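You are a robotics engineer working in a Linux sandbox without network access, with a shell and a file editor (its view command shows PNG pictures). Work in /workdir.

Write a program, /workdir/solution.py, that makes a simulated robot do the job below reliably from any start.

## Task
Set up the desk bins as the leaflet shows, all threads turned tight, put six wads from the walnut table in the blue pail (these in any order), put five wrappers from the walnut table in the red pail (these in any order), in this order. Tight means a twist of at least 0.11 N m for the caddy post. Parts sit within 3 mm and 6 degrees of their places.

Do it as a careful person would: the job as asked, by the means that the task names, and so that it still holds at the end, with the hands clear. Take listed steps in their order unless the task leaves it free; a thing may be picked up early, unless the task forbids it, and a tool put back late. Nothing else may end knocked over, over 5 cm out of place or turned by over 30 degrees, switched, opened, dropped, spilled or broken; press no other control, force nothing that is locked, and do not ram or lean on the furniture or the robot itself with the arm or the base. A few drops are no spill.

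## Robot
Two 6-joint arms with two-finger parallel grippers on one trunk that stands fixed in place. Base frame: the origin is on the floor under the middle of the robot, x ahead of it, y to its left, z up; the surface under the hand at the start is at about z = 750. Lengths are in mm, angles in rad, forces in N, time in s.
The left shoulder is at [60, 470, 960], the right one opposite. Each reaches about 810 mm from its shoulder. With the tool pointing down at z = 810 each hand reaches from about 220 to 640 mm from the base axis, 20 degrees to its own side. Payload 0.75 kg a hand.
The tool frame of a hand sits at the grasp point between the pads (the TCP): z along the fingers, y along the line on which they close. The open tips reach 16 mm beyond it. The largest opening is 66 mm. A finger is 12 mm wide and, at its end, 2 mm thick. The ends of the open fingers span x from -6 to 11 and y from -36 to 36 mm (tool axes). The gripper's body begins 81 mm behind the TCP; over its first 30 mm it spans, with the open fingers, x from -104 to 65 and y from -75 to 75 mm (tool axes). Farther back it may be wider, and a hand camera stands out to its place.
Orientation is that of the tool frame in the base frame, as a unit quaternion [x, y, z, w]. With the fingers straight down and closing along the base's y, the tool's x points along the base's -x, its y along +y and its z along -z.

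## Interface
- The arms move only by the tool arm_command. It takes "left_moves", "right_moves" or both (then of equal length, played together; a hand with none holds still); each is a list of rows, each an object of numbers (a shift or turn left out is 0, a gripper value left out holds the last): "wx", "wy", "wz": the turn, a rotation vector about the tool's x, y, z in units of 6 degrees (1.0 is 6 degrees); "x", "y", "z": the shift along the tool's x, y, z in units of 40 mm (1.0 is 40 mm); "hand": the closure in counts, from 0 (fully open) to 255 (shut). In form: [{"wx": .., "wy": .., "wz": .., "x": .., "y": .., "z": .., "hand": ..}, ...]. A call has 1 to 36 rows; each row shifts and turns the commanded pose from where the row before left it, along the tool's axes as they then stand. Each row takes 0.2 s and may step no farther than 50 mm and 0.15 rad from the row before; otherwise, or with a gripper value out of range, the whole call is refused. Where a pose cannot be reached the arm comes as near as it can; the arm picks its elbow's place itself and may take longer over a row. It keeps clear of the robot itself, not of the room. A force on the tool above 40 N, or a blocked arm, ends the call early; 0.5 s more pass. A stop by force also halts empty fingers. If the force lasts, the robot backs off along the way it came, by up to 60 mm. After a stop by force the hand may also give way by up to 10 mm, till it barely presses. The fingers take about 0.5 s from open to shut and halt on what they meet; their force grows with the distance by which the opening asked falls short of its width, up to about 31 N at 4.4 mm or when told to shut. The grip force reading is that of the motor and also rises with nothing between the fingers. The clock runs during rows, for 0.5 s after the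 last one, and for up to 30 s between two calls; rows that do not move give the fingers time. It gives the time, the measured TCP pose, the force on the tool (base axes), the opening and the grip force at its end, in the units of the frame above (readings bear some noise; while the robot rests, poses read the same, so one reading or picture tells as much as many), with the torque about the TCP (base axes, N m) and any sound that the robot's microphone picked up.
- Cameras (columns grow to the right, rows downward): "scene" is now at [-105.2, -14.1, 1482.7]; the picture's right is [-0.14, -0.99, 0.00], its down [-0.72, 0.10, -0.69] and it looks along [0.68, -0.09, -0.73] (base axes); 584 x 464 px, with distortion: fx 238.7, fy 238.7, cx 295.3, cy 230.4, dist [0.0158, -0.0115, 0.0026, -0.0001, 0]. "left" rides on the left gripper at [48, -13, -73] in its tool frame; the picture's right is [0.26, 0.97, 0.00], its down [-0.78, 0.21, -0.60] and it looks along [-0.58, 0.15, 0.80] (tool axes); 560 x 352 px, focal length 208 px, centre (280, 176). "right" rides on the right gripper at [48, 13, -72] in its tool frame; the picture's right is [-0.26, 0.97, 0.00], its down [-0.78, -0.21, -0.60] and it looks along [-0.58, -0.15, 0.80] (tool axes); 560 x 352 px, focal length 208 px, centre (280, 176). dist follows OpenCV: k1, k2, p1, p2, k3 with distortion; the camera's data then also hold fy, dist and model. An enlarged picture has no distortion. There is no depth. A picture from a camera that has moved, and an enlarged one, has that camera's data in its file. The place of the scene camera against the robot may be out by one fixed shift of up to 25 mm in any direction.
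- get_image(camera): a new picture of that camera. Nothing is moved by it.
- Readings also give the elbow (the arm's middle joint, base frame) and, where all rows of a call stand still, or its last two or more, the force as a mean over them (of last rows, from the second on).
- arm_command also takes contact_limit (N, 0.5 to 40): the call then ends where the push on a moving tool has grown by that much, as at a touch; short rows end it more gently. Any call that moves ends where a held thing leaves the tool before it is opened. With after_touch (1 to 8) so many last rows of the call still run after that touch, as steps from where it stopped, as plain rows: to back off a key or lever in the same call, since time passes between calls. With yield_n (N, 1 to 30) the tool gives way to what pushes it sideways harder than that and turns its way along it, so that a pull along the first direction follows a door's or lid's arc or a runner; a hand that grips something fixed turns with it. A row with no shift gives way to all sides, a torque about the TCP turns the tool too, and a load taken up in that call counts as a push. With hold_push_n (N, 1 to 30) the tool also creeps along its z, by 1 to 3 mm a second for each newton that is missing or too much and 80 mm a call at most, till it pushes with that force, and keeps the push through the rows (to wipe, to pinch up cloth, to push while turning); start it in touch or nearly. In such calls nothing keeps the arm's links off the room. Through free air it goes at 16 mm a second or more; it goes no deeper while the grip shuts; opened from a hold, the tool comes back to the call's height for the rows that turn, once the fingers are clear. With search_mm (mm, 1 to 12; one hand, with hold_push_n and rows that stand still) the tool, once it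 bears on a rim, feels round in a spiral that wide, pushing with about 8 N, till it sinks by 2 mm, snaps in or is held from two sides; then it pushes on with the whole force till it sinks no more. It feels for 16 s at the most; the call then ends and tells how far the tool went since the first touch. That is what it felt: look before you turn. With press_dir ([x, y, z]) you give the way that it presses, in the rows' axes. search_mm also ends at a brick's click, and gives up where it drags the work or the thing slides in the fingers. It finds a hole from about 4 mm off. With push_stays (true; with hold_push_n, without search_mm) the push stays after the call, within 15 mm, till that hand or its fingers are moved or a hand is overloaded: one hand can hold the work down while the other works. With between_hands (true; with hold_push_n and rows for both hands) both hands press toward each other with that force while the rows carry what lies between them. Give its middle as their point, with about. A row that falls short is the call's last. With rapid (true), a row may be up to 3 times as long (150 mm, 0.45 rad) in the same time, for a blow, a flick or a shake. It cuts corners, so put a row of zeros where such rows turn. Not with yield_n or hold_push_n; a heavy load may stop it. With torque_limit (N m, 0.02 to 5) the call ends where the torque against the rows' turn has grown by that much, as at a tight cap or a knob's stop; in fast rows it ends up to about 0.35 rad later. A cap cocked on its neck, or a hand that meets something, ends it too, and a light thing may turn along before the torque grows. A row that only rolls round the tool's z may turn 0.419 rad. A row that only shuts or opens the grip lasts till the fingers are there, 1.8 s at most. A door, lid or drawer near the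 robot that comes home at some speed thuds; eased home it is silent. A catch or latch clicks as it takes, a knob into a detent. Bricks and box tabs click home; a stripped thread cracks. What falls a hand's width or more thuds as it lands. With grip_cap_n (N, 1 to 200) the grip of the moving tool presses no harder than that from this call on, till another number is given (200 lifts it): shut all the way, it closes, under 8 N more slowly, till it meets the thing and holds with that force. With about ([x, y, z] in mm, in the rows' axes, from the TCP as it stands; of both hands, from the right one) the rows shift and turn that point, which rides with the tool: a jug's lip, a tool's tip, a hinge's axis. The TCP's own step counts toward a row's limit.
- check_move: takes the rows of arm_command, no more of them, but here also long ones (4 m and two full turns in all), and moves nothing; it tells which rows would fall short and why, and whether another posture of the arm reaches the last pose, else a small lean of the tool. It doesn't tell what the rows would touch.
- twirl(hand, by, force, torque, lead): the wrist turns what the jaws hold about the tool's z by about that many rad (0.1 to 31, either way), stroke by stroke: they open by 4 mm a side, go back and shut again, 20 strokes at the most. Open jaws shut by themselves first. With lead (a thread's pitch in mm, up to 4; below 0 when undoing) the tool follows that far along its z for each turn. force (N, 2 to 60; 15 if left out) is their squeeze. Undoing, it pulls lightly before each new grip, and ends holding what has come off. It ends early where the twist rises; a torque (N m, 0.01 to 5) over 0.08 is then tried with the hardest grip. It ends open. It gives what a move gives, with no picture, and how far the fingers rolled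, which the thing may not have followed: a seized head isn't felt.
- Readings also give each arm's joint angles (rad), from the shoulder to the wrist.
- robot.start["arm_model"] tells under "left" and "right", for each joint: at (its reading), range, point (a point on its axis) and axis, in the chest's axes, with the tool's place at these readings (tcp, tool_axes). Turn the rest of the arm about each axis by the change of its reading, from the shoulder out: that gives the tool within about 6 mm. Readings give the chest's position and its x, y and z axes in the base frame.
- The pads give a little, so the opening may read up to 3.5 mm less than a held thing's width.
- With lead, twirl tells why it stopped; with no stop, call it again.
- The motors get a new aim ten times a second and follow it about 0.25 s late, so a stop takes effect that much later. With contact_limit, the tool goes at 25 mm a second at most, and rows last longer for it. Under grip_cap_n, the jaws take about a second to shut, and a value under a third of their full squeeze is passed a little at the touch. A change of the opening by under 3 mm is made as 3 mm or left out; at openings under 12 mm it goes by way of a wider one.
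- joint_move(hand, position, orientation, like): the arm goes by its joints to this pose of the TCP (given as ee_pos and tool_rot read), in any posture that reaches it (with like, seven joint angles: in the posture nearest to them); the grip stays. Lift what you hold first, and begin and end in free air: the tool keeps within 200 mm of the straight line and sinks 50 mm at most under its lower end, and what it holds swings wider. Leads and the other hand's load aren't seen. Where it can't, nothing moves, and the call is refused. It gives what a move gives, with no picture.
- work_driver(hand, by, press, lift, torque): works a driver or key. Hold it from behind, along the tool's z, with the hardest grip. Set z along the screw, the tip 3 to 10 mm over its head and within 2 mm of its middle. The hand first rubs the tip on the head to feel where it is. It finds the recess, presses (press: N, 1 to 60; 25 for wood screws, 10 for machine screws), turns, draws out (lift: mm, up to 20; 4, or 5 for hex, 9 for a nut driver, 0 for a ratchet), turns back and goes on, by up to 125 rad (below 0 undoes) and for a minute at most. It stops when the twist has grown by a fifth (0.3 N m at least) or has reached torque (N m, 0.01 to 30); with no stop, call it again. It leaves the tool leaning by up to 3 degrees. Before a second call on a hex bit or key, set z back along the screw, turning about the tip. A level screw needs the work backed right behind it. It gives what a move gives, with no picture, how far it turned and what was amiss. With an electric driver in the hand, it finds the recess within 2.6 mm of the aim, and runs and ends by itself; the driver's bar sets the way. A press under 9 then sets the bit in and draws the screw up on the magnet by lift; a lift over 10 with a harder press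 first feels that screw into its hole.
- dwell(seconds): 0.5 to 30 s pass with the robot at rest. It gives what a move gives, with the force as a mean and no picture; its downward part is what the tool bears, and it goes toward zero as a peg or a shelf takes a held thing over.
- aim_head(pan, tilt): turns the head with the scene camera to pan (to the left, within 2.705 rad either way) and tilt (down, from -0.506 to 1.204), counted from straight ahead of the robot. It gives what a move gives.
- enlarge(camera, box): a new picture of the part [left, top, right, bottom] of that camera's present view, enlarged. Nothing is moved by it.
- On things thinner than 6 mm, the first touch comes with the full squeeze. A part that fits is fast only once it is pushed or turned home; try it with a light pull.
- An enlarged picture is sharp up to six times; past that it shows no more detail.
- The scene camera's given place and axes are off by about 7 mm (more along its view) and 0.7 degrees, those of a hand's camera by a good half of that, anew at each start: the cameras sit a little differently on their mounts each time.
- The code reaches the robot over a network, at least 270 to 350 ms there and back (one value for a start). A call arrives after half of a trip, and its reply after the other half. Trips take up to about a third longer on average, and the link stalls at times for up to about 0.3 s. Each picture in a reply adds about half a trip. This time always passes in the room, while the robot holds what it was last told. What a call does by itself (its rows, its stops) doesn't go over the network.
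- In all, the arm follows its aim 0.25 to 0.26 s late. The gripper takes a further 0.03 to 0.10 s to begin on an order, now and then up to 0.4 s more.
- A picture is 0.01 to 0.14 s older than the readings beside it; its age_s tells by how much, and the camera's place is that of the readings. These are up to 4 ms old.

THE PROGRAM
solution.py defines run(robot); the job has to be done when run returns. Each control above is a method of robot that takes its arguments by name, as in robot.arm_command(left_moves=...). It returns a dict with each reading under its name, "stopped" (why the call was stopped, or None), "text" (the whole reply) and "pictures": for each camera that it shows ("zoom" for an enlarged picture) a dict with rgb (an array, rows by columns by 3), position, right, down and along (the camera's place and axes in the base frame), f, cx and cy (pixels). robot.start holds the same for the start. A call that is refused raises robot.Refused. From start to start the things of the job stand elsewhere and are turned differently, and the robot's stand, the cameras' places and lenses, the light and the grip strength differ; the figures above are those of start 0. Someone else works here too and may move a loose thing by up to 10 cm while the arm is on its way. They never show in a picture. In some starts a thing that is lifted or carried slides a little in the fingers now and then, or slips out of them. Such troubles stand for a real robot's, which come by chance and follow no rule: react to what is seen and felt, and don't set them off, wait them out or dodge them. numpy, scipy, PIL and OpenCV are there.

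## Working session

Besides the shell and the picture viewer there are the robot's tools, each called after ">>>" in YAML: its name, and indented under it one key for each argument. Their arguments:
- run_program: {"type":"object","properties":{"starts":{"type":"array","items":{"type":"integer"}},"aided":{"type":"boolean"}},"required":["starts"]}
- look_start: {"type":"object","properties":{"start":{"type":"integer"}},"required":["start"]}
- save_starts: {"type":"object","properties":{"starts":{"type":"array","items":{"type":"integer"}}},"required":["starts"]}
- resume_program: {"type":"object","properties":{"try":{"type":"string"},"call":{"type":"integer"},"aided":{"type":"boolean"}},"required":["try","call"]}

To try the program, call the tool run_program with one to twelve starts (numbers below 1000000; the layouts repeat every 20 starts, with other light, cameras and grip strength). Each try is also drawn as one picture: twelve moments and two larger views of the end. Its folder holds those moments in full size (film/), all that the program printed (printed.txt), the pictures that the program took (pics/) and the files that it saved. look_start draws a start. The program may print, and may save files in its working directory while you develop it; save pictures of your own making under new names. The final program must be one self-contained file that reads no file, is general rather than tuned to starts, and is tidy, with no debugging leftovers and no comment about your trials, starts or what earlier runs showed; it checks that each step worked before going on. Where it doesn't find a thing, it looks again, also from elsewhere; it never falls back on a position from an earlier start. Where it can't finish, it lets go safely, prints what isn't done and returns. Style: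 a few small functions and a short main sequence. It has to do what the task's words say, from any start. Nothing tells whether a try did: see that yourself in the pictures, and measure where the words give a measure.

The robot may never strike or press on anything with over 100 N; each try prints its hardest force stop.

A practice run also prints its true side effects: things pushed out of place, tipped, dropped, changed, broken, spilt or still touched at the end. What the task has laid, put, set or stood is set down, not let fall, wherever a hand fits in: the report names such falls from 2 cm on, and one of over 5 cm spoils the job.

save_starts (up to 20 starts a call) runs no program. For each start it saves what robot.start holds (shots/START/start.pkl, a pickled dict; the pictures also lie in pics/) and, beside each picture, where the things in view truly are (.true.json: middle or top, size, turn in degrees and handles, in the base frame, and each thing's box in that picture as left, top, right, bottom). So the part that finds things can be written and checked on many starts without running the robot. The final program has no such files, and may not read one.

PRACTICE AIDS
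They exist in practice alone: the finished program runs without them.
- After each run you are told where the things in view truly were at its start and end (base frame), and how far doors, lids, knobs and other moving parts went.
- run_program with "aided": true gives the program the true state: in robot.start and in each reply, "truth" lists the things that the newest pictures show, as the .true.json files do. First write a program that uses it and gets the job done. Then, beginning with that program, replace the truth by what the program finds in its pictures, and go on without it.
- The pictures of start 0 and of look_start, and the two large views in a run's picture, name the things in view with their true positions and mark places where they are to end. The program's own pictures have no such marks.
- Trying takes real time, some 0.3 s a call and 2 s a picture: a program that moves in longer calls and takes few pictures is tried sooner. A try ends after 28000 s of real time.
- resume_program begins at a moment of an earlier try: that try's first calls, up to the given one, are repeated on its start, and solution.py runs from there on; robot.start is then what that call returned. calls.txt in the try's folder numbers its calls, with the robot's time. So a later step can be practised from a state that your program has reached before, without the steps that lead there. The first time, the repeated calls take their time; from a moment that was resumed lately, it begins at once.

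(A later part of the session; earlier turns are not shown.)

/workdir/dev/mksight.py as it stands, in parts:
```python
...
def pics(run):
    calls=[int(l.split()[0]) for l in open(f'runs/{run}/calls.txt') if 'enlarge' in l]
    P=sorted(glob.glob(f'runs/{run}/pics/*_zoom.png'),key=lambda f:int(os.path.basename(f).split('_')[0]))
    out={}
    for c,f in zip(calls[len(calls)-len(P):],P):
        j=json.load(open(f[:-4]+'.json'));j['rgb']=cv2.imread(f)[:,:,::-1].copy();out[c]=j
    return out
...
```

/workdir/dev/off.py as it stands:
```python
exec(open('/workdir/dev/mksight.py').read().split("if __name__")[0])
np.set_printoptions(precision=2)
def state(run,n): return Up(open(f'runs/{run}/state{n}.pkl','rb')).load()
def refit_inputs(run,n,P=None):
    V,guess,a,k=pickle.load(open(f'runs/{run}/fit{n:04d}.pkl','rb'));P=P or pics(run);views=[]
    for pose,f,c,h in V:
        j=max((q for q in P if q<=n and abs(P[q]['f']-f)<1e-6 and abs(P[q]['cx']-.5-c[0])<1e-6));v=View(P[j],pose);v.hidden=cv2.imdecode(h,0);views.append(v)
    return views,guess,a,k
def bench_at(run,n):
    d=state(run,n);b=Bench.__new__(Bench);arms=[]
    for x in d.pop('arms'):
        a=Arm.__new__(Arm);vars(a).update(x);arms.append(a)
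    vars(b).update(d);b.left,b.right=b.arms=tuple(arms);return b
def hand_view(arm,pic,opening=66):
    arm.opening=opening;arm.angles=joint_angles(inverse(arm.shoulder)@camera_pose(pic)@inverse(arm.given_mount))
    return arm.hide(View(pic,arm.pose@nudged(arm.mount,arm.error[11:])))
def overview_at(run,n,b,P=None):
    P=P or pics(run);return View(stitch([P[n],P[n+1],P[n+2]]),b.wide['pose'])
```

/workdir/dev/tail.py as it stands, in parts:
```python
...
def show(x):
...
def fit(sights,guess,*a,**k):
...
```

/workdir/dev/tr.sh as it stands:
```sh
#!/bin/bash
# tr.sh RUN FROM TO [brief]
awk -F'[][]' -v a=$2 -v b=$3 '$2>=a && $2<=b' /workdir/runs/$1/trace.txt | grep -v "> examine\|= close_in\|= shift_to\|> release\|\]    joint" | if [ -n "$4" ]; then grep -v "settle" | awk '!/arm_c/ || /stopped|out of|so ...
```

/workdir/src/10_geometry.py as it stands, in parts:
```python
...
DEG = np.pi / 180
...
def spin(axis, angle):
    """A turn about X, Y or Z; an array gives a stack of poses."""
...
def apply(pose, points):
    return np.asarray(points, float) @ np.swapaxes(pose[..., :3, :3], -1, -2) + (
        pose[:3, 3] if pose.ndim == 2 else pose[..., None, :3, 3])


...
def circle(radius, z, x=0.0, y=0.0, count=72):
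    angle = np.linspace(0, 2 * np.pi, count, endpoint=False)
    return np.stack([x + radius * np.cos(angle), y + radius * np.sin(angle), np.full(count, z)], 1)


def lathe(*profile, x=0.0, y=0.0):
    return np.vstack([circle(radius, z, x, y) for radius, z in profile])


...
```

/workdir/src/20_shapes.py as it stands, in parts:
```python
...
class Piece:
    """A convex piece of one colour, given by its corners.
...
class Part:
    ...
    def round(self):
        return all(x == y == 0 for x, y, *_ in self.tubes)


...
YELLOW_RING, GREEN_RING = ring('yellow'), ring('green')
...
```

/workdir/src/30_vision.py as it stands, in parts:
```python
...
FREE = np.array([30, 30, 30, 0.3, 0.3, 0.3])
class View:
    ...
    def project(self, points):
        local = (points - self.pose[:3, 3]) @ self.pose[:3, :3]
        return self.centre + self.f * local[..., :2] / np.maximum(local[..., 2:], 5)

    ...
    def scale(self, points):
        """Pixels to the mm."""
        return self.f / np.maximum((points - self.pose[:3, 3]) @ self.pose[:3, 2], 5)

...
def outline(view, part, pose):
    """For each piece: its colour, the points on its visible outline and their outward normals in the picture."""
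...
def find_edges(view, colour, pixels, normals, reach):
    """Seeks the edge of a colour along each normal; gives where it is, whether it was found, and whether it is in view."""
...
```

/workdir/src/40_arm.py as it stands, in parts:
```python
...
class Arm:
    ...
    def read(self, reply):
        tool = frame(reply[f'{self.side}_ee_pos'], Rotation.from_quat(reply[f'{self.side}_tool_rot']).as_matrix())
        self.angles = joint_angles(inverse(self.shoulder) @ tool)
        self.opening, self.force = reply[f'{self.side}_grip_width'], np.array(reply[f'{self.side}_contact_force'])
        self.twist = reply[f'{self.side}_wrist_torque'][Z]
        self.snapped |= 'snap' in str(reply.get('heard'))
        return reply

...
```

>>> run_program:
  starts: [40,41,42,43]

```text
start 40: the program ran to its end; ended at 993 s after 584 calls; force stops 0; side effects: none; picture: runs/056_start40/film.png
truly, at the start (base frame, mm): bin caddy middle [580.0, -99.0, 765.0], turned -88.0 degrees; blue pail middle [664.0, 140.0, 810.0], turned 90.0 degrees; blue sign middle [517.0, -536.0, 779.0], turned -112.0 degrees; red pail middle [629.0, -343.0, 810.0], turned 171.0 degrees; red sign middle [484.0, -523.0, 779.0], turned -112.0 degrees; caddy post middle [549.0, -549.0, 834.0], turned 68.0 degrees; carrying knob middle [599.0, 267.0, 767.0], turned -85.0 degrees; yellow pail ring middle [749.0, 301.0, 758.0], turned -24.0 degrees; green pail ring middle [684.0, -509.0, 758.0], turned 98.0 degrees; wad middle [389.0, -365.0, 763.0], turned -69.0 degrees; wad middle [368.0, 16.0, 763.0], turned -30.0 degrees; wad middle [478.0, -346.0, 763.0], turned -31.0 degrees; wad middle [297.0, -339.0, 762.0], turned -31.0 degrees; wad middle [430.0, 150.0, 761.0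], turned -76.0 degrees; wad middle [348.0, 145.0, 762.0], turned 12.0 degrees; wrapper middle [702.0, -218.0, 760.0], turned 90.0 degrees
truly, at the end (base frame, mm): bin caddy middle [335.0, -21.0, 765.0], turned -92.0 degrees; blue pail middle [353.0, 60.0, 818.0], turned -93.0 degrees; blue sign middle [514.0, -535.0, 779.0], turned -112.0 degrees; red pail middle [348.0, -103.0, 818.0], turned -91.0 degrees; red sign middle [482.0, -522.0, 779.0], turned -112.0 degrees; caddy post middle [349.0, -21.0, 842.0], turned 82.0 degrees; carrying knob middle [349.0, -21.0, 923.0], turned -146.0 degrees; yellow pail ring middle [239.0, 99.0, 770.0], turned 154.0 degrees; green pail ring middle [684.0, -509.0, 758.0], turned 98.0 degrees; wad middle [328.0, 329.0, 762.0], turned 11.0 degrees; blue pail top [353.0, 60.0, 762.0], turned -93.0 degrees; wad middle [347.0, 270.0, 763.0], turned 60.0 degrees; wad middle [265.0, 285.0, 761.0], turned 51.0 degrees; wad middle [297.0, -339.0, 762.0], turned -31.0 degrees; wad middle [389.0, -365.0, 763.0], turned -69.0 degrees; wrapper middle [424.0, -444.0, 759.0], turned -61.0 degrees
[519] trouble lay_ring yellow ring : the yellow ring does not go all the way down
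[532] trouble lay_ring yellow ring : the yellow ring has slipped out of the fingers
[539] trouble lay_ring yellow ring : the yellow ring is not to be seen
[544] trouble lay_ring yellow ring : the yellow ring is not to be seen
[549] trouble lay_ring yellow ring : the yellow ring is not to be seen
[554] trouble lay_ring yellow ring : the yellow ring is not to be seen
[559] trouble lay_ring yellow ring : the yellow ring is not to be seen
[564] trouble lay_ring yellow ring : the yellow ring is not to be seen
[569] trouble lay_ring yellow ring : the yellow ring is not to be seen
[574] trouble lay_ring yellow ring : the yellow ring is not to be seen
[579] trouble lay_ring yellow ring : the yellow ring is not to be seen
[584] trouble lay_ring yellow ring : the yellow ring is not to be seen
[584] FAILED attempt Trouble(Trouble('the yellow ring is not to be seen'))

start 41: the program ran to its end; ended at 1590 s after 962 calls; force stops 3, the hardest at 40 N; side effects: bins red ring is still touched; picture: runs/056_start41/film.png
truly, at the start (base frame, mm): bin caddy middle [630.0, -91.0, 765.0], turned -87.0 degrees; blue pail middle [647.0, 147.0, 810.0], turned 8.0 degrees; blue sign middle [504.0, -569.0, 779.0], turned -84.0 degrees; red pail middle [660.0, -368.0, 810.0], turned 101.0 degrees; red sign middle [470.0, -573.0, 779.0], turned -84.0 degrees; caddy post middle [539.0, -565.0, 834.0], turned 96.0 degrees; carrying knob middle [424.0, 258.0, 767.0], turned 85.0 degrees; yellow pail ring middle [739.0, 331.0, 758.0], turned -157.0 degrees; green pail ring middle [767.0, -543.0, 758.0], turned 145.0 degrees; wad middle [474.0, -65.0, 763.0], turned -36.0 degrees; blue pail top [647.0, 147.0, 754.0], turned 8.0 degrees; wad middle [375.0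, -2.0, 763.0], turned 25.0 degrees; wad middle [491.0, -144.0, 762.0], turned 149.0 degrees; wad middle [420.0, 357.0, 761.0], turned -63.0 degrees; wad middle [477.0, -444.0, 763.0], turned -166.0 degrees; wad middle [393.0, -548.0, 762.0], turned 8.0 degrees
truly, at the end (base frame, mm): bin caddy middle [360.0, 34.0, 765.0], turned -86.0 degrees; blue pail middle [370.0, 117.0, 818.0], turned -85.0 degrees; red pail middle [378.0, -44.0, 818.0], turned -89.0 degrees; caddy post middle [374.0, 35.0, 842.0], turned -164.0 degrees; carrying knob middle [374.0, 35.0, 923.0], turned 29.0 degrees; yellow pail ring middle [370.0, 117.0, 874.0], turned -152.0 degrees; green pail ring middle [375.0, -67.0, 1091.0], turned 166.0 degrees; wad middle [338.0, 337.0, 763.0], turned 113.0 degrees; blue pail top [370.0, 117.0, 762.0], turned -85.0 degrees; wad middle [297.0, 277.0, 763.0], turned -169.0 degrees; wad middle [273.0, -250.0, 762.0], turned -30.0 degrees; wad middle [420.0, 357.0, 761.0], turned -63.0 degrees; wrapper middle [336.0, -326.0, 760.0], turned -68.0 degrees; red pail top [378.0, -44.0, 762.0], turned -89.0 degrees; wrapper middle [423.0, -327.0, 760.0], turned -92.0 degrees; wrapper middle [333.0, -421.0, 760.0], turned 22.0 degrees
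[97] trouble fetch_caddy : the wrapper has slipped out of the fingers
[117] trouble fetch_caddy : the wrapper has slipped out of the fingers
[137] trouble fetch_caddy : the wrapper has slipped out of the fingers
[157] trouble fetch_caddy : the wrapper has slipped out of the fingers
[176] trouble fetch_caddy : the wrapper has slipped out of the fingers
[195] trouble fetch_caddy : the wrapper has slipped out of the fingers
[215] trouble fetch_caddy : the wrapper has slipped out of the fingers
[237] trouble fetch_caddy : the wrapper did not come up
[256] trouble fetch_caddy : the wrapper has slipped out of the fingers
[277] trouble fetch_caddy : the wrapper has slipped out of the fingers
[329] trouble fetch_caddy : the fingers missed the wad
[780] trouble lay_ring green ring : the green ring does not go all the way down
[805] trouble lay_ring green ring : the green ring does not go all the way down
[810] trouble in recover: there is no room for the green ring
[834] trouble lay_ring green ring : the green ring does not go all the way down
[859] trouble lay_ring green ring : the green ring does not go all the way down
[864] trouble in recover: there is no room for the green ring
[888] trouble lay_ring green ring : the green ring does not go all the way down
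[921] trouble lay_ring green ring : the green ring does not go all the way down
[926] trouble in recover: there is no room for the green ring
[951] trouble lay_ring green ring : the green ring does not go all the way down
[957] trouble lay_ring green ring : the right arm was stopped: out of reach
[962] trouble in recover: the right arm has no clear way
[962] FAILED attempt Trouble(Trouble('the right arm has no clear way'))

start 42: the program ran to its end; ended at 1047 s after 667 calls; force stops 0; side effects: bins blue ring is still touched; picture: runs/056_start42/film.png
truly, at the start (base frame, mm): bin caddy middle [536.0, -160.0, 765.0], turned -90.0 degrees; blue pail middle [643.0, 77.0, 810.0], turned 6.0 degrees; blue sign middle [451.0, -562.0, 779.0], turned -86.0 degrees; red pail middle [632.0, -403.0, 810.0], turned -87.0 degrees; red sign middle [416.0, -565.0, 779.0], turned -86.0 degrees; caddy post middle [486.0, -560.0, 834.0], turned 94.0 degrees; carrying knob middle [436.0, 371.0, 767.0], turned 7.0 degrees; yellow pail ring middle [583.0, 230.0, 758.0], turned -84.0 degrees; green pail ring middle [702.0, -593.0, 758.0], turned -126.0 degrees; wad middle [516.0, 385.0, 761.0], turned 166.0 degrees; wad middle [308.0, -569.0, 762.0], turned 166.0 degrees; wad middle [694.0, -207.0, 763.0], turned 60.0 degrees; wad middle [309.0, 269.0, 762.0], turned 42.0 degrees; wad middle [429.0, 57.0, 763.0], turned 91.0 degrees; wad middle [506.0, -373.0, 763.0], turned -177.0 degrees; wrapper middle [321.0, -173.0, 760.0], turned 150.0 degrees
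truly, at the end (base frame, mm): bin caddy middle [330.0, -15.0, 765.0], turned -84.0 degrees; blue pail middle [335.0, 65.0, 818.0], turned -97.0 degrees; blue sign middle [450.0, -562.0, 779.0], turned -86.0 degrees; red pail middle [355.0, -93.0, 818.0], turned -86.0 degrees; red sign middle [415.0, -565.0, 779.0], turned -86.0 degrees; caddy post middle [344.0, -13.0, 842.0], turned -65.0 degrees; carrying knob middle [344.0, -13.0, 923.0], turned -17.0 degrees; yellow pail ring middle [337.0, 79.0, 901.0], turned 158.0 degrees; green pail ring middle [702.0, -593.0, 758.0], turned -126.0 degrees; wad middle [340.0, 335.0, 763.0], turned 80.0 degrees; blue pail top [335.0, 65.0, 762.0], turned -97.0 degrees; wad middle [308.0, -569.0, 762.0], turned 166.0 degrees; wad middle [694.0, -207.0, 763.0], turned 60.0 degrees; wad middle [309.0, 269.0, 762.0], turned 42.0 degrees; wad middle [516.0, 385.0, 761.0], turned 166.0 degrees; wad middle [506.0, -373.0, 763.0], turned -177.0 degrees
[459] trouble lay_ring yellow ring : the yellow ring does not go all the way down
[485] trouble lay_ring yellow ring : the yellow ring does not go all the way down
[491] trouble in recover: there is no room for the yellow ring
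[518] trouble lay_ring yellow ring : the yellow ring does not go all the way down
[544] trouble lay_ring yellow ring : the yellow ring does not go all the way down
[550] trouble in recover: there is no room for the yellow ring
[576] trouble lay_ring yellow ring : the yellow ring does not go all the way down
[602] trouble lay_ring yellow ring : the yellow ring does not go all the way down
[609] trouble in recover: there is no room for the yellow ring
[635] trouble lay_ring yellow ring : the yellow ring does not go all the way down
[661] trouble lay_ring yellow ring : the yellow ring does not go all the way down
[667] trouble in recover: there is no room for the yellow ring
[667] FAILED attempt Trouble(Trouble('there is no room for the yellow ring'))

start 43: the program ran to its end; ended at 663 s after 345 calls; force stops 0; side effects: none; picture: runs/056_start43/film.png
truly, at the start (base frame, mm): bin caddy middle [616.0, 103.0, 765.0], turned -85.0 degrees; blue pail middle [640.0, 370.0, 810.0], turned -84.0 degrees; blue sign middle [485.0, -315.0, 779.0], turned -90.0 degrees; red pail middle [687.0, -163.0, 810.0], turned -101.0 degrees; red sign middle [450.0, -315.0, 779.0], turned -90.0 degrees; caddy post middle [520.0, -315.0, 834.0], turned 90.0 degrees; carrying knob middle [576.0, 491.0, 767.0], turned -90.0 degrees; yellow pail ring middle [767.0, 570.0, 758.0], turned -134.0 degrees; green pail ring middle [687.0, -332.0, 758.0], turned -107.0 degrees; wad middle [535.0, 302.0, 763.0], turned -100.0 degrees; wad middle [294.0, 55.0, 763.0], turned 72.0 degrees; wad middle [569.0, -139.0, 763.0], turned -7.0 degrees; wad middle [387.0, 314.0, 762.0], turned 172.0 degrees; wad middle [435.0, 398.0, 761.0], turned -159.0 degrees; wad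 middle [274.0, -313.0, 762.0], turned -61.0 degrees; wrapper middle [448.0, 513.0, 760.0], turned -126.0 degrees
truly, at the end (base frame, mm): bin caddy middle [347.0, -4.0, 765.0], turned -89.0 degrees; blue pail middle [640.0, 370.0, 810.0], turned -84.0 degrees; blue sign middle [483.0, -316.0, 779.0], turned -91.0 degrees; red pail middle [687.0, -163.0, 810.0], turned -101.0 degrees; red sign middle [448.0, -315.0, 779.0], turned -91.0 degrees; caddy post middle [229.0, 8.0, 765.0], turned 55.0 degrees; carrying knob middle [576.0, 491.0, 767.0], turned -90.0 degrees; yellow pail ring middle [767.0, 570.0, 758.0], turned -134.0 degrees; green pail ring middle [687.0, -332.0, 758.0], turned -107.0 degrees; wad middle [308.0, 358.0, 763.0], turned 69.0 degrees; wad middle [525.0, -190.0, 763.0], turned -8.0 degrees; wad middle [435.0, 398.0, 761.0], turned -159.0 degrees; wad middle [387.0, 314.0, 762.0], turned 172.0 degrees; wad middle [274.0, -313.0, 762.0], turned -61.0 degrees; wrapper middle [353.0, -358.0, 760.0], turned -96.0 degrees; wrapper middle [370.0, -243.0, 760.0], turned -95.0 degrees
[253] trouble mount_post : the fingers have lost the post
[261] trouble mount_post : the post is no longer where it was
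[270] trouble mount_post : the post is no longer where it was
[278] trouble mount_post : the post is no longer where it was
[286] trouble mount_post : the post is no longer where it was
[295] trouble mount_post : the post is no longer where it was
[303] trouble mount_post : the post is no longer where it was
[311] trouble mount_post : the post is no longer where it was
[320] trouble mount_post : the post is no longer where it was
[328] trouble mount_post : the post is no longer where it was
[337] trouble mount_post : the post is no longer where it was
[345] trouble mount_post : the post is no longer where it was
[345] FAILED attempt Trouble(Trouble('the post is no longer where it was'))
```

```bash
cd /workdir && f(){ dev/tr.sh $1 $2 $3 | grep -v "n=11\|> push_down\|> put_in\|= put_in\|= hook_in" | sed 's/arm_c //; s/ T=[-0-9.]* t=[0-9.]*//' | cut -c1-135; }; f 056_start42 428 486; echo; f 056_start40 492 533
```

```text
[428] > sight_owl blue pail
[429] fit blue pail <[339.3 75.9 758. ] y-83.0 t0.0> d [ 0.2 -1.1 -0. 0. 0. -0. ] share 0.84
[429] = sight_owl blue pail -> True 0.0s
[429] > sight_owl red pail
[430] fit red pail <[364.5 -82.3 758. ] y-83.0 t0.0> d [ 3.2 -0.9 0. 0. 0. 0. ] share 0.99
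[430] = sight_owl red pail -> True 0.0s
[430] checkpoint turn the owls to the front 430
[430] STEP lay the yellow ring on
[430] > pick_for yellow ring . left a(12, 4, 4)
[430] > close_in left yellow ring . <[-55.6 14.9 19.1] y-105.0 t10.0>
[431] l n=1 p=[ 280. 519.8 1077.9] F=[1.8 0.6 1.7] w=65.9
[432] l n=13 p=[522.2 235.5 838.8] F=[-4.7 2.9 -0.1] w=65.9
[433] fit yellow ring <[594.7 230.1 750. ] y0.0 t0.0> d [-0.3 -1. -0. 0. 0. 0. ] share 0.92
[433] = examine left yellow ring -> True 0.0s
[434] l n=1 p=[524.4 234.8 839.3] F=[-4.2 1.4 1.5] w=34.0
[435] l n=4 p=[525.5 241.6 798.5] F=[0.9 0.2 2.6] w=34.0
[436] settle [-2. -1.3 0.3 -0.1 -0.2 -0.1] -> [ 0.1 -1.1 1.3 -0.1 -0.4 -0.1] 1
[437] l n=5 {'contact_limit': 10} p=[527.7 249.8 768.3] F=[-3.7 1.6 4.2] w=33.8
[438] l n=1 {'grip_cap_n': 200} p=[528.4 249.6 768.4] F=[-1.5 0.3 2.2] w=9.1
[439] l n=5 p=[526.1 250.4 777.7] F=[ 1.6 -0.8 -3.9] w=9.1
[439] > hook_in left <[341.7 77.5 866. ] y-53.0 t0.0> 12 -0.14
[440] l n=13 p=[316.7 136.9 921.5] F=[ 3.3 -4.8 -0.3] w=9.1
[442] fit yellow ring <[342.4 81.5 898.8] y-52.7 t8.2> d [-0.8 1.4 3.4 -0.5 0.6 -0. ] share 0.83
[444] fit caddy <[337.6 -3.6 750. ] y-82.9 t0.0> d [-0. 0. 0. 0. 0. 0.] share 0.87
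[445] l n=2 p=[316.1 128.8 910.9] F=[-4.4 8.5 -0.2] w=8.9
[448] settle [-1.2 2.7 -4.1 0.8 0.6 0.1] -> [ 1.1 2.4 -0.8 0.2 0.1 0.3] 3
[449] l n=2 p=[318.2 128.3 914. ] F=[-3.4 9.1 1. ] w=8.9
[450] l n=5 p=[318.4 127.4 904.3] F=[-0.7 4.6 1. ] w=8.6
[451] l n=2 p=[318.4 127.1 902.4] F=[ 2.8 -1. -0.8] w=8.6
[451] = push_down left <[344.1 71. 874.8] y-52.8 t8.0> 6 2 -> 5.27 0.0s
[452] l n=6 p=[314.2 131.8 903.6] F=[ 3.4 -5.5 -1.2] w=8.6
[453] l n=9 p=[311.9 132.9 894. ] F=[ 2.3 -3.7 4.8] w=7.8
[454] l n=6 p=[312.8 132.1 891.7] F=[-8.5 11.4 19.8] w=7.2
[455] l n=5 p=[313.7 131.8 891.5] F=[-7. 8.5 19.1] w=7.0
[455] = push_down left <[341.7 77.5 866. ] y-52.9 t0.0> 1 0 -> 13.97 0.0s
[457] fit yellow ring <[341.9 75.8 875.8] y-53.3 t1.8> d [ 0.8 2. -4.1 -0.3 -0.3 -0. ] share 0.25
[457] fit yellow ring <[337.6 70. 901.1] y-52.6 t19.2> d [ -2.6 -2.9 21.3 -16.2 -7.2 0. ] share 0.82
[457] fit yellow ring <[337.6 70.1 901.1] y-50.6 t19.0> d [ -4.9 -3.7 21.2 -20.7 4. -0. ] share 0.82
[457] fit yellow ring <[337.6 70.1 901.1] y-54.7 t19.0> d [ -0.2 -1.8 20.9 -11.6 -18.6 -0. ] share 0.82
[457] fit yellow ring <[337.6 70.1 901.1] y-48.4 t19.0> d [ -7.4 -4.7 20.4 -26.2 16.1 0. ] share 0.81
[457] fit yellow ring <[337.6 70.1 901. ] y-57.0 t19.0> d [ 2.2 -0.8 19.8 -7. -31.1 0. ] share 0.83
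[458] l n=5 p=[315.7 133.3 900.3] F=[-2.5 5. 0. ] w=6.5
[459] l n=5 p=[314.2 144.3 909. ] F=[ 3.2 -5. -1.3] w=6.5
[459] ## trouble lay_ring yellow ring : the yellow ring does not go all the way down
[459] checkpoint trouble 459
[459] > recover
[460] l n=1 p=[314.1 145.1 909.2] F=[ 2.8 -5.6 -1.5] w=6.5
[464] fit caddy <[338.4 -5.8 750. ] y-83.2 t0.0> d [ 0.8 -2.1 0. 0. 0. -0.2] share 0.85
[465] fit blue sign <[ 460. -561.3 758. ] y-85.5 t0.0> d [-0.5 0.5 -0. 0. 0. -0.2] share 0.99
[465] > pick_for yellow ring . left a(12, 4, 4)
[465] > hook_in left <[342.8 75.3 866. ] y-53.2 t0.0> 12 -0.14
[466] l n=2 p=[316.7 132.6 924.2] F=[-4.3 5.7 -0.5] w=6.5
[468] fit yellow ring <[340. 75. 908.3] y-53.6 t6.6> d [-0.6 0.1 5.8 -0.7 -1.7 0. ] share 0.52
[468] fit yellow ring <[340.8 73.9 909.7] y-53.7 t2.4> d [ 1.2 -0.4 7.3 -6.3 -4.7 -0. ] share 0.86
[468] fit yellow ring <[340.8 73.9 909.8] y-58.3 t2.4> d [ 3. -0.2 8.2 -10. 6.1 -0. ] share 0.87
[468] fit yellow ring <[340.6 73.8 909.9] y-49.0 t2.3> d [ -0.9 -1. 6.8 -1.9 -15. -0. ] share 0.85
[468] fit yellow ring <[340.7 73.9 909.8] y-63.5 t2.3> d [ 4.7 -0.2 9.6 -12.9 18.2 0. ] share 0.87
[468] fit yellow ring <[335.3 72.2 896.4] y-47.1 t25.7> d [-8.4 -3.3 -6.8 -2.2 1.4 0. ] share 0.32
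[470] fit caddy <[338.4 -5.9 750. ] y-83.2 t0.0> d [ 0. -0.1 0. 0. 0. 0. ] share 0.89
[471] l n=2 p=[320.4 123. 916.6] F=[-3. 6.5 -0.5] w=6.7
[474] settle [ 0.5 -1.4 0.8 -0.4 -0.2 -0.3] -> [-1. -0.7 -1.3 -0. 0. -0.3] 3
[475] l n=1 p=[320. 124.6 914.6] F=[-2.1 3.1 -0.4] w=6.5
[476] l n=4 p=[320.5 124.7 906.3] F=[0. 0.1 4. ] w=6.5
[477] l n=2 p=[320.5 124.7 906.2] F=[-2.9 4.3 3.2] w=6.5
[477] = push_down left <[344.7 68.9 874.8] y-53.0 t8.0> 6 2 -> 8.64 0.0s
[478] l n=8 p=[316.3 135.9 903.7] F=[ 4.5 -7.9 0.4] w=6.5
[479] l n=7 p=[316.1 141.6 892.1] F=[ 1.1 -1. 6.5] w=6.5
[480] l n=4 p=[318.3 138.8 892.6] F=[-7.1 12.1 18.6] w=6.3
[481] l n=5 p=[318.6 137.9 892.2] F=[-5.8 10. 15.9] w=6.5
[481] = push_down left <[342.5 75.5 866. ] y-53.2 t0.0> 1 0 -> 11.45 0.0s
[483] fit yellow ring <[342.4 78.8 877.3] y-53.2 t0.9> d [-1.2 -0.8 -0.1 0. 0.5 0. ] share 0.91
[484] l n=6 p=[316.9 134.4 899.9] F=[ 1.2 -0.5 -2.8] w=6.5
[485] l n=4 p=[315.5 145.4 910.6] F=[ 3.9 -6.4 -0.2] w=6.5
[485] ## trouble lay_ring yellow ring : the yellow ring does not go all the way down
[485] checkpoint trouble 485
[485] > recover
[486] l n=1 p=[315.5 145.6 910.7] F=[ 2.9 -6.2 0.2] w=6.5

[492] fit yellow ring <[752.9 307.8 750. ] y0.0 t0.0> d [-0. -0.8 -0. 0. 0. 0. ] share 1.00
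[492] = examine left yellow ring -> True 0.0s
[493] l n=1 p=[694.1 346.3 825.8] F=[-5. 1.8 2. ] w=33.5
[494] l n=4 p=[715.8 350.6 791.7] F=[-8.3 2.9 1.2] w=33.5
[496] settle [-2.6 -0.7 0.9 0.1 0.1 0.1] -> [-1.4 0.1 -2.3 -0.1 0.3 0.1] 2
[497] l n=5 {'contact_limit': 10} p=[737.1 354.8 775.6] F=[-9. 2.5 1.7] w=33.5
[498] l n=1 {'grip_cap_n': 200} p=[737.5 354.5 776. ] F=[-2.9 1.2 1.9] w=9.7
[499] l n=6 p=[737.6 354.7 789.5] F=[ 9.2 -2.8 -4.1] w=9.6
[499] > hook_in left <[358.2 68.5 866. ] y-0.5 t0.0> 12 -0.14
[500] l n=21 p=[347.4 118.3 937.2] F=[ 1.6 -5.5 -2. ] w=9.6
[502] fit yellow ring <[354.1 59.2 907.5] y-0.8 t5.6> d [-7.3 -8.1 7.1 -1.6 -2.2 0. ] share 0.26
[502] fit yellow ring <[368. 67.2 905.4] y-0.9 t6.6> d [ 7.2 0.1 5.4 -1.3 -4.7 -0. ] share 0.41
[502] fit yellow ring <[370.1 68.2 906. ] y-3.1 t17.3> d [ 4. -0.2 5.6 2.3 -2.3 0. ] share 0.35
[502] fit yellow ring <[367.4 66.6 905.4] y0.1 t2.3> d [ 11.8 0.9 4.6 -2. -13.6 0. ] share 0.65
[502] fit yellow ring <[370. 68.2 906.3] y-5.2 t17.6> d [-1.6 -1.4 4.3 -0. 10.4 -0. ] share 0.34
[502] fit yellow ring <[342. 65. 893.5] y-5.0 t43.9> d [-8.4 0.8 -9.4 -7.9 17.3 -0. ] share 0.35
[504] fit caddy <[343.4 -11.2 750. ] y-90.4 t0.0> d [-0. 0.2 0. 0. 0. 0.1] share 0.79
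[505] l n=2 p=[346.3 115.1 930.3] F=[-2.3 10.3 -0.3] w=9.1
[508] settle [6. 4.5 0.2 0.2 0.1 1.1] -> [ 2.6 2. 0.9 -0.1 -0.1 0.2] 3
[509] l n=2 p=[341.4 111.1 927.4] F=[-1.3 9.6 0.4] w=8.9
[510] l n=4 p=[339.9 108.6 919.2] F=[1.2 3.4 1.1] w=8.7
[511] l n=3 p=[339.9 108.2 917. ] F=[ 3.5 -3.3 -1.3] w=8.7
[511] = push_down left <[359.6 62. 874.8] y-0.3 t8.0> 6 2 -> 5.34 0.0s
[512] l n=6 p=[333.4 112.8 918.9] F=[ 1.6 -5.5 -1.7] w=8.2
[514] l n=9 p=[329.1 110.3 910.2] F=[-9. 10.1 17.6] w=8.1
[515] l n=8 p=[330. 110. 909.9] F=[-5.9 4. 19.4] w=8.1
[515] = push_down left <[358. 68.7 866. ] y-0.4 t0.0> 1 0 -> 15.41 0.0s
[517] fit yellow ring <[357.1 59.3 882.4] y-3.0 t1.3> d [ 9. 2.9 0.9 -0. 0.1 0. ] share 0.20
[517] fit yellow ring <[372.9 60.4 875.9] y-4.2 t20.5> d [ 25.1 5.1 -5.3 -17.4 10.8 0. ] share 0.41
[517] fit yellow ring <[363.4 63. 884.6] y-3.0 t9.9> d [ 11.6 7. 1.8 -11.4 13.2 -0. ] share 0.38
[517] fit yellow ring <[332.2 51.7 922.2] y-3.2 t35.9> d [-11.4 -2.9 41.6 -32.9 -14.4 0.4] share 0.11
[517] fit yellow ring <[354. 58.7 899.1] y1.0 t21.0> d [ -1.7 2.2 13.8 -23.7 17.7 -0. ] share 0.52
[517] fit yellow ring <[340.4 45.9 890.7] y-7.1 t25.6> d [ 1.4 -7.7 9.9 -15. -7.7 0. ] share 0.26
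[518] l n=7 p=[329.3 106.3 916.5] F=[-1. 4.9 -0.7] w=7.5
[519] l n=6 p=[329.3 117.5 926.8] F=[ 2.3 -5.6 -1.4] w=7.5
[519] ## trouble lay_ring yellow ring : the yellow ring does not go all the way down
[519] checkpoint trouble 519
[519] > recover
[520] l n=1 p=[329.2 117.8 926.8] F=[ 1.7 -5.8 -0.4] w=7.5
[524] fit caddy <[343.5 -18.5 750. ] y-91.0 t0.0> d [ 0. -7.3 0. 0. 0. -0.6] share 0.73
[524] > pick_for yellow ring . left a(12, 4, 4)
[524] > hook_in left <[358.9 61.3 866. ] y-1.0 t0.0> 12 -0.14
[525] l n=2 p=[332.9 99.3 939.8] F=[-1.6 5.6 -0.3] w=7.5
[527] fit yellow ring <[359.5 60.1 902.5] y-2.7 t7.4> d [ 7.2 2.8 -0.3 0.1 0.1 0. ] share 0.21
[527] fit yellow ring <[353.7 59.2 895.2] y-4.2 t17.3> d [ 1.3 2.9 -7.2 -8.5 14.5 -0. ] share 0.42
[527] fit yellow ring <[343.2 42.9 925. ] y-8.6 t8.7> d [ -9.9 -12.1 20.5 -15.7 11.6 -0.3] share 0.20
[527] fit yellow ring <[350.7 44.9 895.8] y-2.1 t24.7> d [ -0.5 -12.6 -4.5 -18.9 7.1 -0. ] share 0.71
[527] fit yellow ring <[367.8 67.7 887.1] y-15.5 t16.1> d [ 14.5 14.2 -19.7 -15.1 34. -0. ] share 0.33
[527] fit yellow ring <[349.5 49.4 922.4] y5.5 t15.7> d [ 0. -9.1 23.9 -17.8 -23.6 0. ] share 0.99
[529] fit caddy <[343.3 -19. 750. ] y-91.0 t0.0> d [-0.2 -0.5 0. 0. -0. 0. ] share 0.71
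[530] l n=4 p=[342.1 84.4 929.6] F=[-0.3 -1. 0.3] w=0.0 stopped in row 4 (left hand): the held thing left the tool
[531] l n=1 p=[342.1 84.5 929.6] F=[ 0.4 -1.3 -0.9] w=15.9
[532] l n=4 p=[314.3 56. 950.1] F=[-2.7 7.6 0.2] w=15.9
[532] ! put_in the yellow ring has slipped out of the fingers
[532] ! hook_in the yellow ring has slipped out of the fingers
[532] ## trouble lay_ring yellow ring : the yellow ring has slipped out of the fingers
[532] checkpoint trouble 532
[532] > recover
[533] l n=15 p=[ 278.9 521.8 1086.6] F=[ 2.6 -0.2 2.3] w=15.9
```

```bash
cd /workdir && W=400 dev/pic.py 056_start42:441,442,456,457,482,483 056_start41:777,778,802 3 2>&1 | tail -3; grep enlarge runs/056_start41/calls.txt | awk '$1>755 && $1<810 {printf $1" "}'
```

```text
762 763 764 765 777 778 782 783 784 785 787 788 789 790 802 803 807 808 809 
```

View /tmp/m.png

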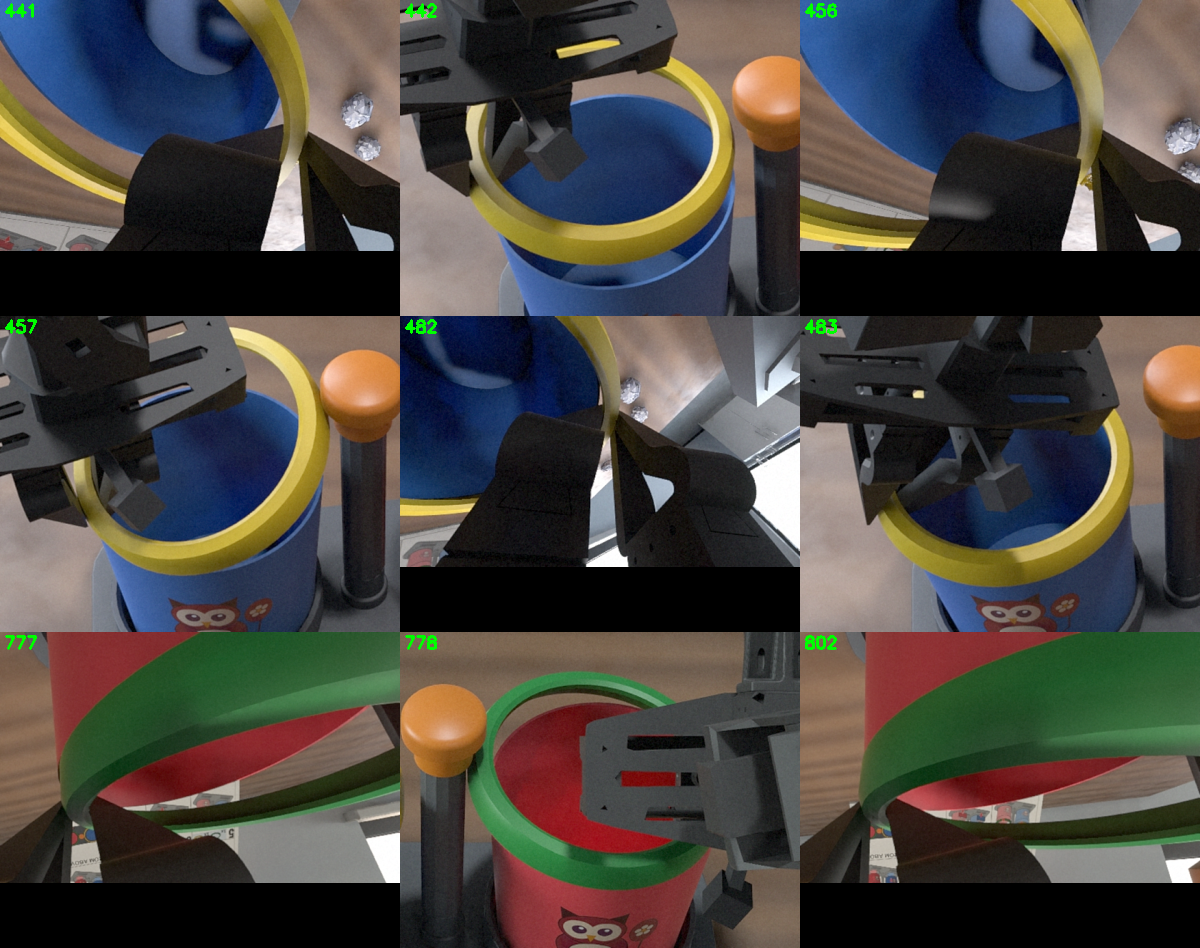

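```bash
cd /workdir && for r in runs/0[3-5]*; do n=$(grep -c "STEP lay the" $r/trace.txt 2>/dev/null); [ "$n" != 0 ] && echo "$r $(grep -A4 'def lay_ring' $r/solution.py | grep 'stand_in\|put_in' | sed 's/ \+/ /g') :: $(grep -h 'ring' $r/printed.txt | grep trouble | sed 's/.*: //' | sort | uniq -c | tr '\n' ';' | sed 's/ \+/ /g')"; done; dev/tr.sh 056_start41 735 781 | grep -v "n=11\|> push_down\|> put_in\|= put_in\|= hook_in" | sed 's/arm_c //; s/ T=[-0-9.]* t=[0-9.]*//' | cut -c1-135 | grep -v "fit .* share 0.[0-7]"
```

```text
runs/043_start3  push_down(arm, put_in(bench, arm, best_place(bench, arm, places), 12, 2), 1, 0) :: 
runs/049_start32  stand_in(bench, arm, places, 12, 0) ::  1 the caddy is not to be seen;
runs/049_start33  stand_in(bench, arm, places, 12, 0) :: 
runs/049_start34  stand_in(bench, arm, places, 12, 0) ::  1 the yellow ring does not go all the way down;
runs/049_start35  stand_in(bench, arm, places, 12, 0) ::  1 the yellow ring does not go all the way down;
runs/050_start34  stand_in(bench, arm, places, 12, 3) ::  5 the yellow ring does not go all the way down;
runs/052_start38  stand_in(bench, arm, places, 12, -8 * DEG) ::  5 the left arm has no clear way; 3 the yellow ring does not go all the way down;
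runs/055_start36  stand_in(bench, arm, places, 12, -8 * DEG) :: 
runs/055_start37  stand_in(bench, arm, places, 12, -8 * DEG) ::  7 the left arm has no clear way; 1 the yellow ring does not go all the way down;
runs/055_start38  stand_in(bench, arm, places, 12, -8 * DEG) :: 
runs/055_start39  stand_in(bench, arm, places, 12, -8 * DEG) :: 
runs/056_start40  stand_in(bench, arm, places, 12, -8 * DEG) ::  1 the yellow ring does not go all the way down; 1 the yellow ring has slipped out of the fingers; 10 the yellow ring is not to be seen;
runs/056_start41  stand_in(bench, arm, places, 12, -8 * DEG) ::  1 out of reach; 7 the green ring does not go all the way down; 3 there is no room for the green ring;
runs/056_start42  stand_in(bench, arm, places, 12, -8 * DEG) ::  8 the yellow ring does not go all the way down; 4 there is no room for the yellow ring;
[740] fit yellow ring <[358.3 77.6 866. ] y-90.2 t0.0> d [ 4.4 1.9 0. 0. -0. 0. ] share 0.97
[740] checkpoint lay the yellow ring on 740
[740] STEP snap the yellow ring home
[741] l n=1 p=[ 280.5 520.4 1077.3] F=[ 0.8 0.3 -0.3] w=65.8
[742] l n=14 p=[359.8 87.5 908.6] F=[ 0.3 -0.2 2.4] w=65.8
[743] = examine left yellow ring -> True 0.1s
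[744] l n=8 p=[359.3 87.3 864.7] F=[-0.5 -0.9 4.1] w=65.3
[744] > snap_home left <[355.4 77.4 863. ] y119.8 t0.0>
[745] l n=3 p=[359.5 87.1 862.9] F=[-1.9 2.8 14.6] w=64.4
[746] l n=2 p=[359.1 88. 863.2] F=[ 4.7 -6.6 14.1] w=64.4
[747] l n=4 p=[358.8 87.9 861.3] F=[-1.8 1.4 21.4] w=63.9 heard: snap
[748] l n=2 p=[358.7 87.6 861.4] F=[ 0.9 -1.9 3.4] w=63.7
[748] = snap_home left <[355.4 77.4 863. ] y119.8 t0.0> -> True 0.0s
[749] l n=1 p=[358.9 87.7 861.4] F=[ 2.2 -2.8 -0.2] w=44.9
[750] l n=5 p=[358.2 88.2 910.7] F=[ 0. -0.4 -2.9] w=44.9
[750] checkpoint snap the yellow ring home 750
[750] STEP lay the green ring on
[750] > pick_for green ring . right a(12, 4, 4)
[750] > close_in right green ring . <[-28.8 -49.9 19.4] y150.0 t40.0>
[751] l n=13 p=[ 281.8 520.7 1081.3] F=[3.7 0.2 2.1] w=44.9
[753] r n=1 p=[ 279.8 -520.4 1077.4] F=[-1. 0. -1.5] w=66.0
[754] r n=13 p=[ 700.3 -575.8 825.2] F=[-5.5 1.1 2. ] w=66.0
[755] fit green ring <[ 764. -549. 750.] y0.0 t0.0> d [ 1.1 -0.8 -0. -0. 0. 0. ] share 1.01
[755] = examine right green ring -> True 0.0s
[756] r n=1 p=[ 702.2 -575.2 825.6] F=[-3. 0.5 0.7] w=33.8
[757] r n=4 p=[ 722.3 -585.2 790.7] F=[-6.4 0.7 1.8] w=33.8
[757] settle [-1.3 1.4 1.6 0.2 -0.3 -0.1] -> [-1.3 1.4 1.6 0.2 -0.3 -0.1] 0
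[758] r n=5 {'contact_limit': 10} p=[ 738. -594.7 769.2] F=[-8.2 1.1 1.8] w=33.8
[759] r n=1 {'grip_cap_n': 200} p=[ 737.9 -595.1 769.7] F=[-8. 1.6 1.8] w=9.2
[760] r n=5 p=[ 734. -594.7 775.8] F=[11. -1.6 -3.2] w=9.2
[760] > hook_in right <[353.4 -84.3 866. ] y29.8 t0.0> 12 -0.14
[761] r n=28 p=[ 361.5 -142.1 927. ] F=[ 2.6 4.2 -1.4] w=9.2
[763] fit green ring <[358.3 -88.4 900.2] y29.7 t6.5> d [ 4.9 -0.3 1.4 1.6 -0.8 0. ] share 0.94
[766] r n=2 p=[ 356.4 -132.5 921.3] F=[-2.2 -5. 0. ] w=9.2
[769] settle [-0.5 -2.3 -0.2 0.2 0.4 -0.4] -> [ 1.9 -1.4 0.2 -0.4 0. -0. ] 3
[770] r n=2 p=[ 358.8 -131.7 920.8] F=[-1.8 -5.2 3. ] w=9.2
[771] r n=4 p=[ 359. -132.1 908. ] F=[-0.9 -4.4 2.1] w=8.7
[772] r n=2 p=[ 357.7 -132.2 906.3] F=[ 1.2 0.5 -2.1] w=8.7
[772] = push_down right <[353.3 -77.6 874.8] y29.5 t8.0> 6 2 -> 2.45 0.0s
[773] r n=5 p=[ 354.8 -138.1 909.2] F=[ 2.3 4.5 -1.9] w=8.5
[774] r n=8 p=[ 355.7 -140.1 900.6] F=[-0.9 2.1 5.7] w=8.5
[775] r n=6 p=[ 359. -136. 900.2] F=[ -8.5 -11.2 17.1] w=8.7
[776] r n=5 p=[ 359.5 -135.6 900. ] F=[-3.2 -2.7 18.7] w=8.7
[776] = push_down right <[353.1 -84.6 866. ] y29.7 t0.0> 1 0 -> 14.16 0.0s
[778] fit green ring <[355. -77.6 885.8] y30.1 t6.8> d [-0. 1. 5. 5.6 1.7 0. ] share 0.92
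[778] fit green ring <[355. -77.6 885.9] y29.6 t6.8> d [-4.1 1. 3.4 5.6 13.7 -0. ] share 0.93
[778] fit green ring <[355. -77.6 885.9] y30.7 t6.8> d [ 4.3 1. 5.8 5.7 -10.4 0. ] share 0.92
[778] fit green ring <[355. -77.6 885.9] y28.9 t6.8> d [-8.1 1. 0.7 5.7 26.7 -0. ] share 0.93
[779] r n=5 p=[ 354.8 -135.9 906.9] F=[-1.3 -2.6 0.5] w=8.7
[780] r n=5 p=[ 353.1 -148.2 917.1] F=[ 2.6 3.8 -1.9] w=8.7
[780] ## trouble lay_ring green ring : the green ring does not go all the way down
[780] checkpoint trouble 780
[780] > recover
[781] r n=1 p=[ 353.1 -149.1 916.9] F=[ 2.1 4.4 -2. ] w=8.7
```

```bash
cd /workdir && cat > /tmp/a.py <<'E'
exec(open('/workdir/dev/off.py').read())
P=pics('056_start41');ims=[P[777]['rgb'],P[802]['rgb']]
P=pics('056_start42');ims+=[P[441]['rgb'],P[456]['rgb']]
print([i.shape for i in ims])
M=np.vstack([np.hstack(ims[:2]),np.hstack(ims[2:])]);M=(255*(M/255.)**.55).astype(np.uint8)
cv2.imwrite('/tmp/m.png',M[:,:,::-1])
E
python3 /tmp/a.py
```

```text
[(352, 560, 3), (352, 560, 3), (352, 560, 3), (352, 560, 3)]
```

View /tmp/m.png

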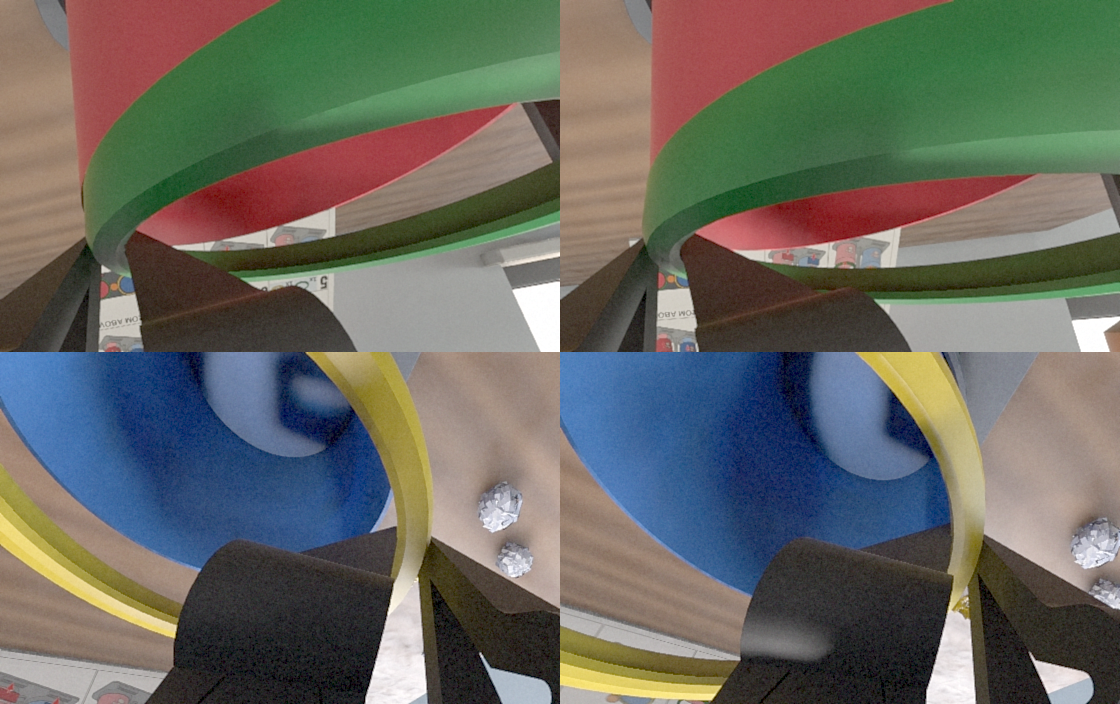

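```bash
cd /workdir && cat > /tmp/a.py <<'E'
exec(open('/workdir/dev/off.py').read())
def ringmodel(r):
    P=[Piece('C', lathe((62.8, 0), (62.8, 10.3), (61, 15.5))),Piece('C', circle(52.4, 15), window=circle(r, 0), hole=True),Piece('C', circle(r, 0), window=circle(52.4, 15), hole=True)]
    return P
ims=[]
for run,n,part in (('056_start41',778,GREEN_RING),('056_start42',442,YELLOW_RING),('056_start42',457,YELLOW_RING),('056_start41',803,GREEN_RING)):
    views,guess,a,k=refit_inputs(run,n)
    best=max((fit([(v,part) for v in views],guess@spin(X,t*DEG)@spin(Y,u*DEG),FREE,(12,8,4,2,1.2)) for t in (-10,0,10) for u in (-10,0,10)),key=lambda x:x[1]);pose=best[0]
    out=[]
    for r in np.arange(57,62.6,.5):
        m=replace(part,pieces=[replace(p,colour=part.colour) for p in ringmodel(r)]);res=[]
        for v in views:
            O=list(outline(v,m,pose))
            for c,P,N in O:
                if abs(P[:,2]).max()<.01 and abs(np.hypot(*P[0,:2])-r)<.2:
                    pl=apply(pose,P);px=v.project(pl);t,f,free=find_edges(v,c,px,N,6*np.median(v.scale(pl))/2)
                    if f.sum(): res.append((f.sum(),round(float(np.median((((t-px)*N).sum(1)/v.scale(pl))[f])),2)))
        out.append((r,res))
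    print(run,n,show(pose),best[1]);print(out[::2])
    v=views[0];im=(255*(np.clip(v.rgb[:,:,::-1],0,255)/255.)**.55).astype(np.uint8).copy()
    for r,z,c in ((58,0,(255,0,0)),(60,0,(0,0,255)),(62.8,0,(255,255,255)),(52.4,15,(255,255,255))):
        for u in v.project(apply(pose,circle(r,z,count=150))):
            if np.all(abs(u)<3000): cv2.circle(im,tuple(int(round(q*16)) for q in u),14,c,-1,cv2.LINE_AA,4)
    ims.append(im)
cv2.imwrite('/tmp/m.png',np.vstack([np.hstack(ims[:2]),np.hstack(ims[2:])]))
E
python3 /tmp/a.py | sed 's/np.float64//g; s/np.int64//g'
```

```text
056_start41 778 <[355.03 -77.59 885.85] y29.7 t6.8> 0.9283018867924528
[((57.0), [((9), -1.95)]), ((58.0), [((10), -1.86)]), ((59.0), [((16), -2.17)]), ((60.0), [((27), -2.67)]), ((61.0), [((29), -2.04)]), ((62.0), [((28), -1.39)])]
056_start42 442 <[341.87  80.93 898.89] y-51.4 t7.5> 0.8613861386138614
[((57.0), [((26), -1.88), ((5), -2.47)]), ((58.0), [((26), -1.27), ((6), -1.75)]), ((59.0), [((26), -0.66), ((6), -1.75)]), ((60.0), [((25), -0.08), ((4), -1.3)]), ((61.0), [((24), 0.57), ((2), -0.84)]), ((62.0), [((23), 1.1)])]
056_start42 457 <[337.63  70.13 900.98] y-57.0 t19.0> 0.8333333333333334
[((57.0), [((13), -1.93), ((5), -2.12)]), ((58.0), [((13), -1.39), ((3), -1.72)]), ((59.0), [((13), -0.91)]), ((60.0), [((12), -0.26)]), ((61.0), [((12), 0.21)]), ((62.0), [((11), 0.83)])]
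056_start41 803 <[351.85 -74.26 889.3 ] y25.6 t9.6> 0.8361344537815126
[((57.0), [((9), -2.1)]), ((58.0), [((10), -1.45)]), ((59.0), [((14), -2.45)]), ((60.0), [((21), -2.52)]), ((61.0), [((23), -1.94)]), ((62.0), [((23), -1.35)])]
```

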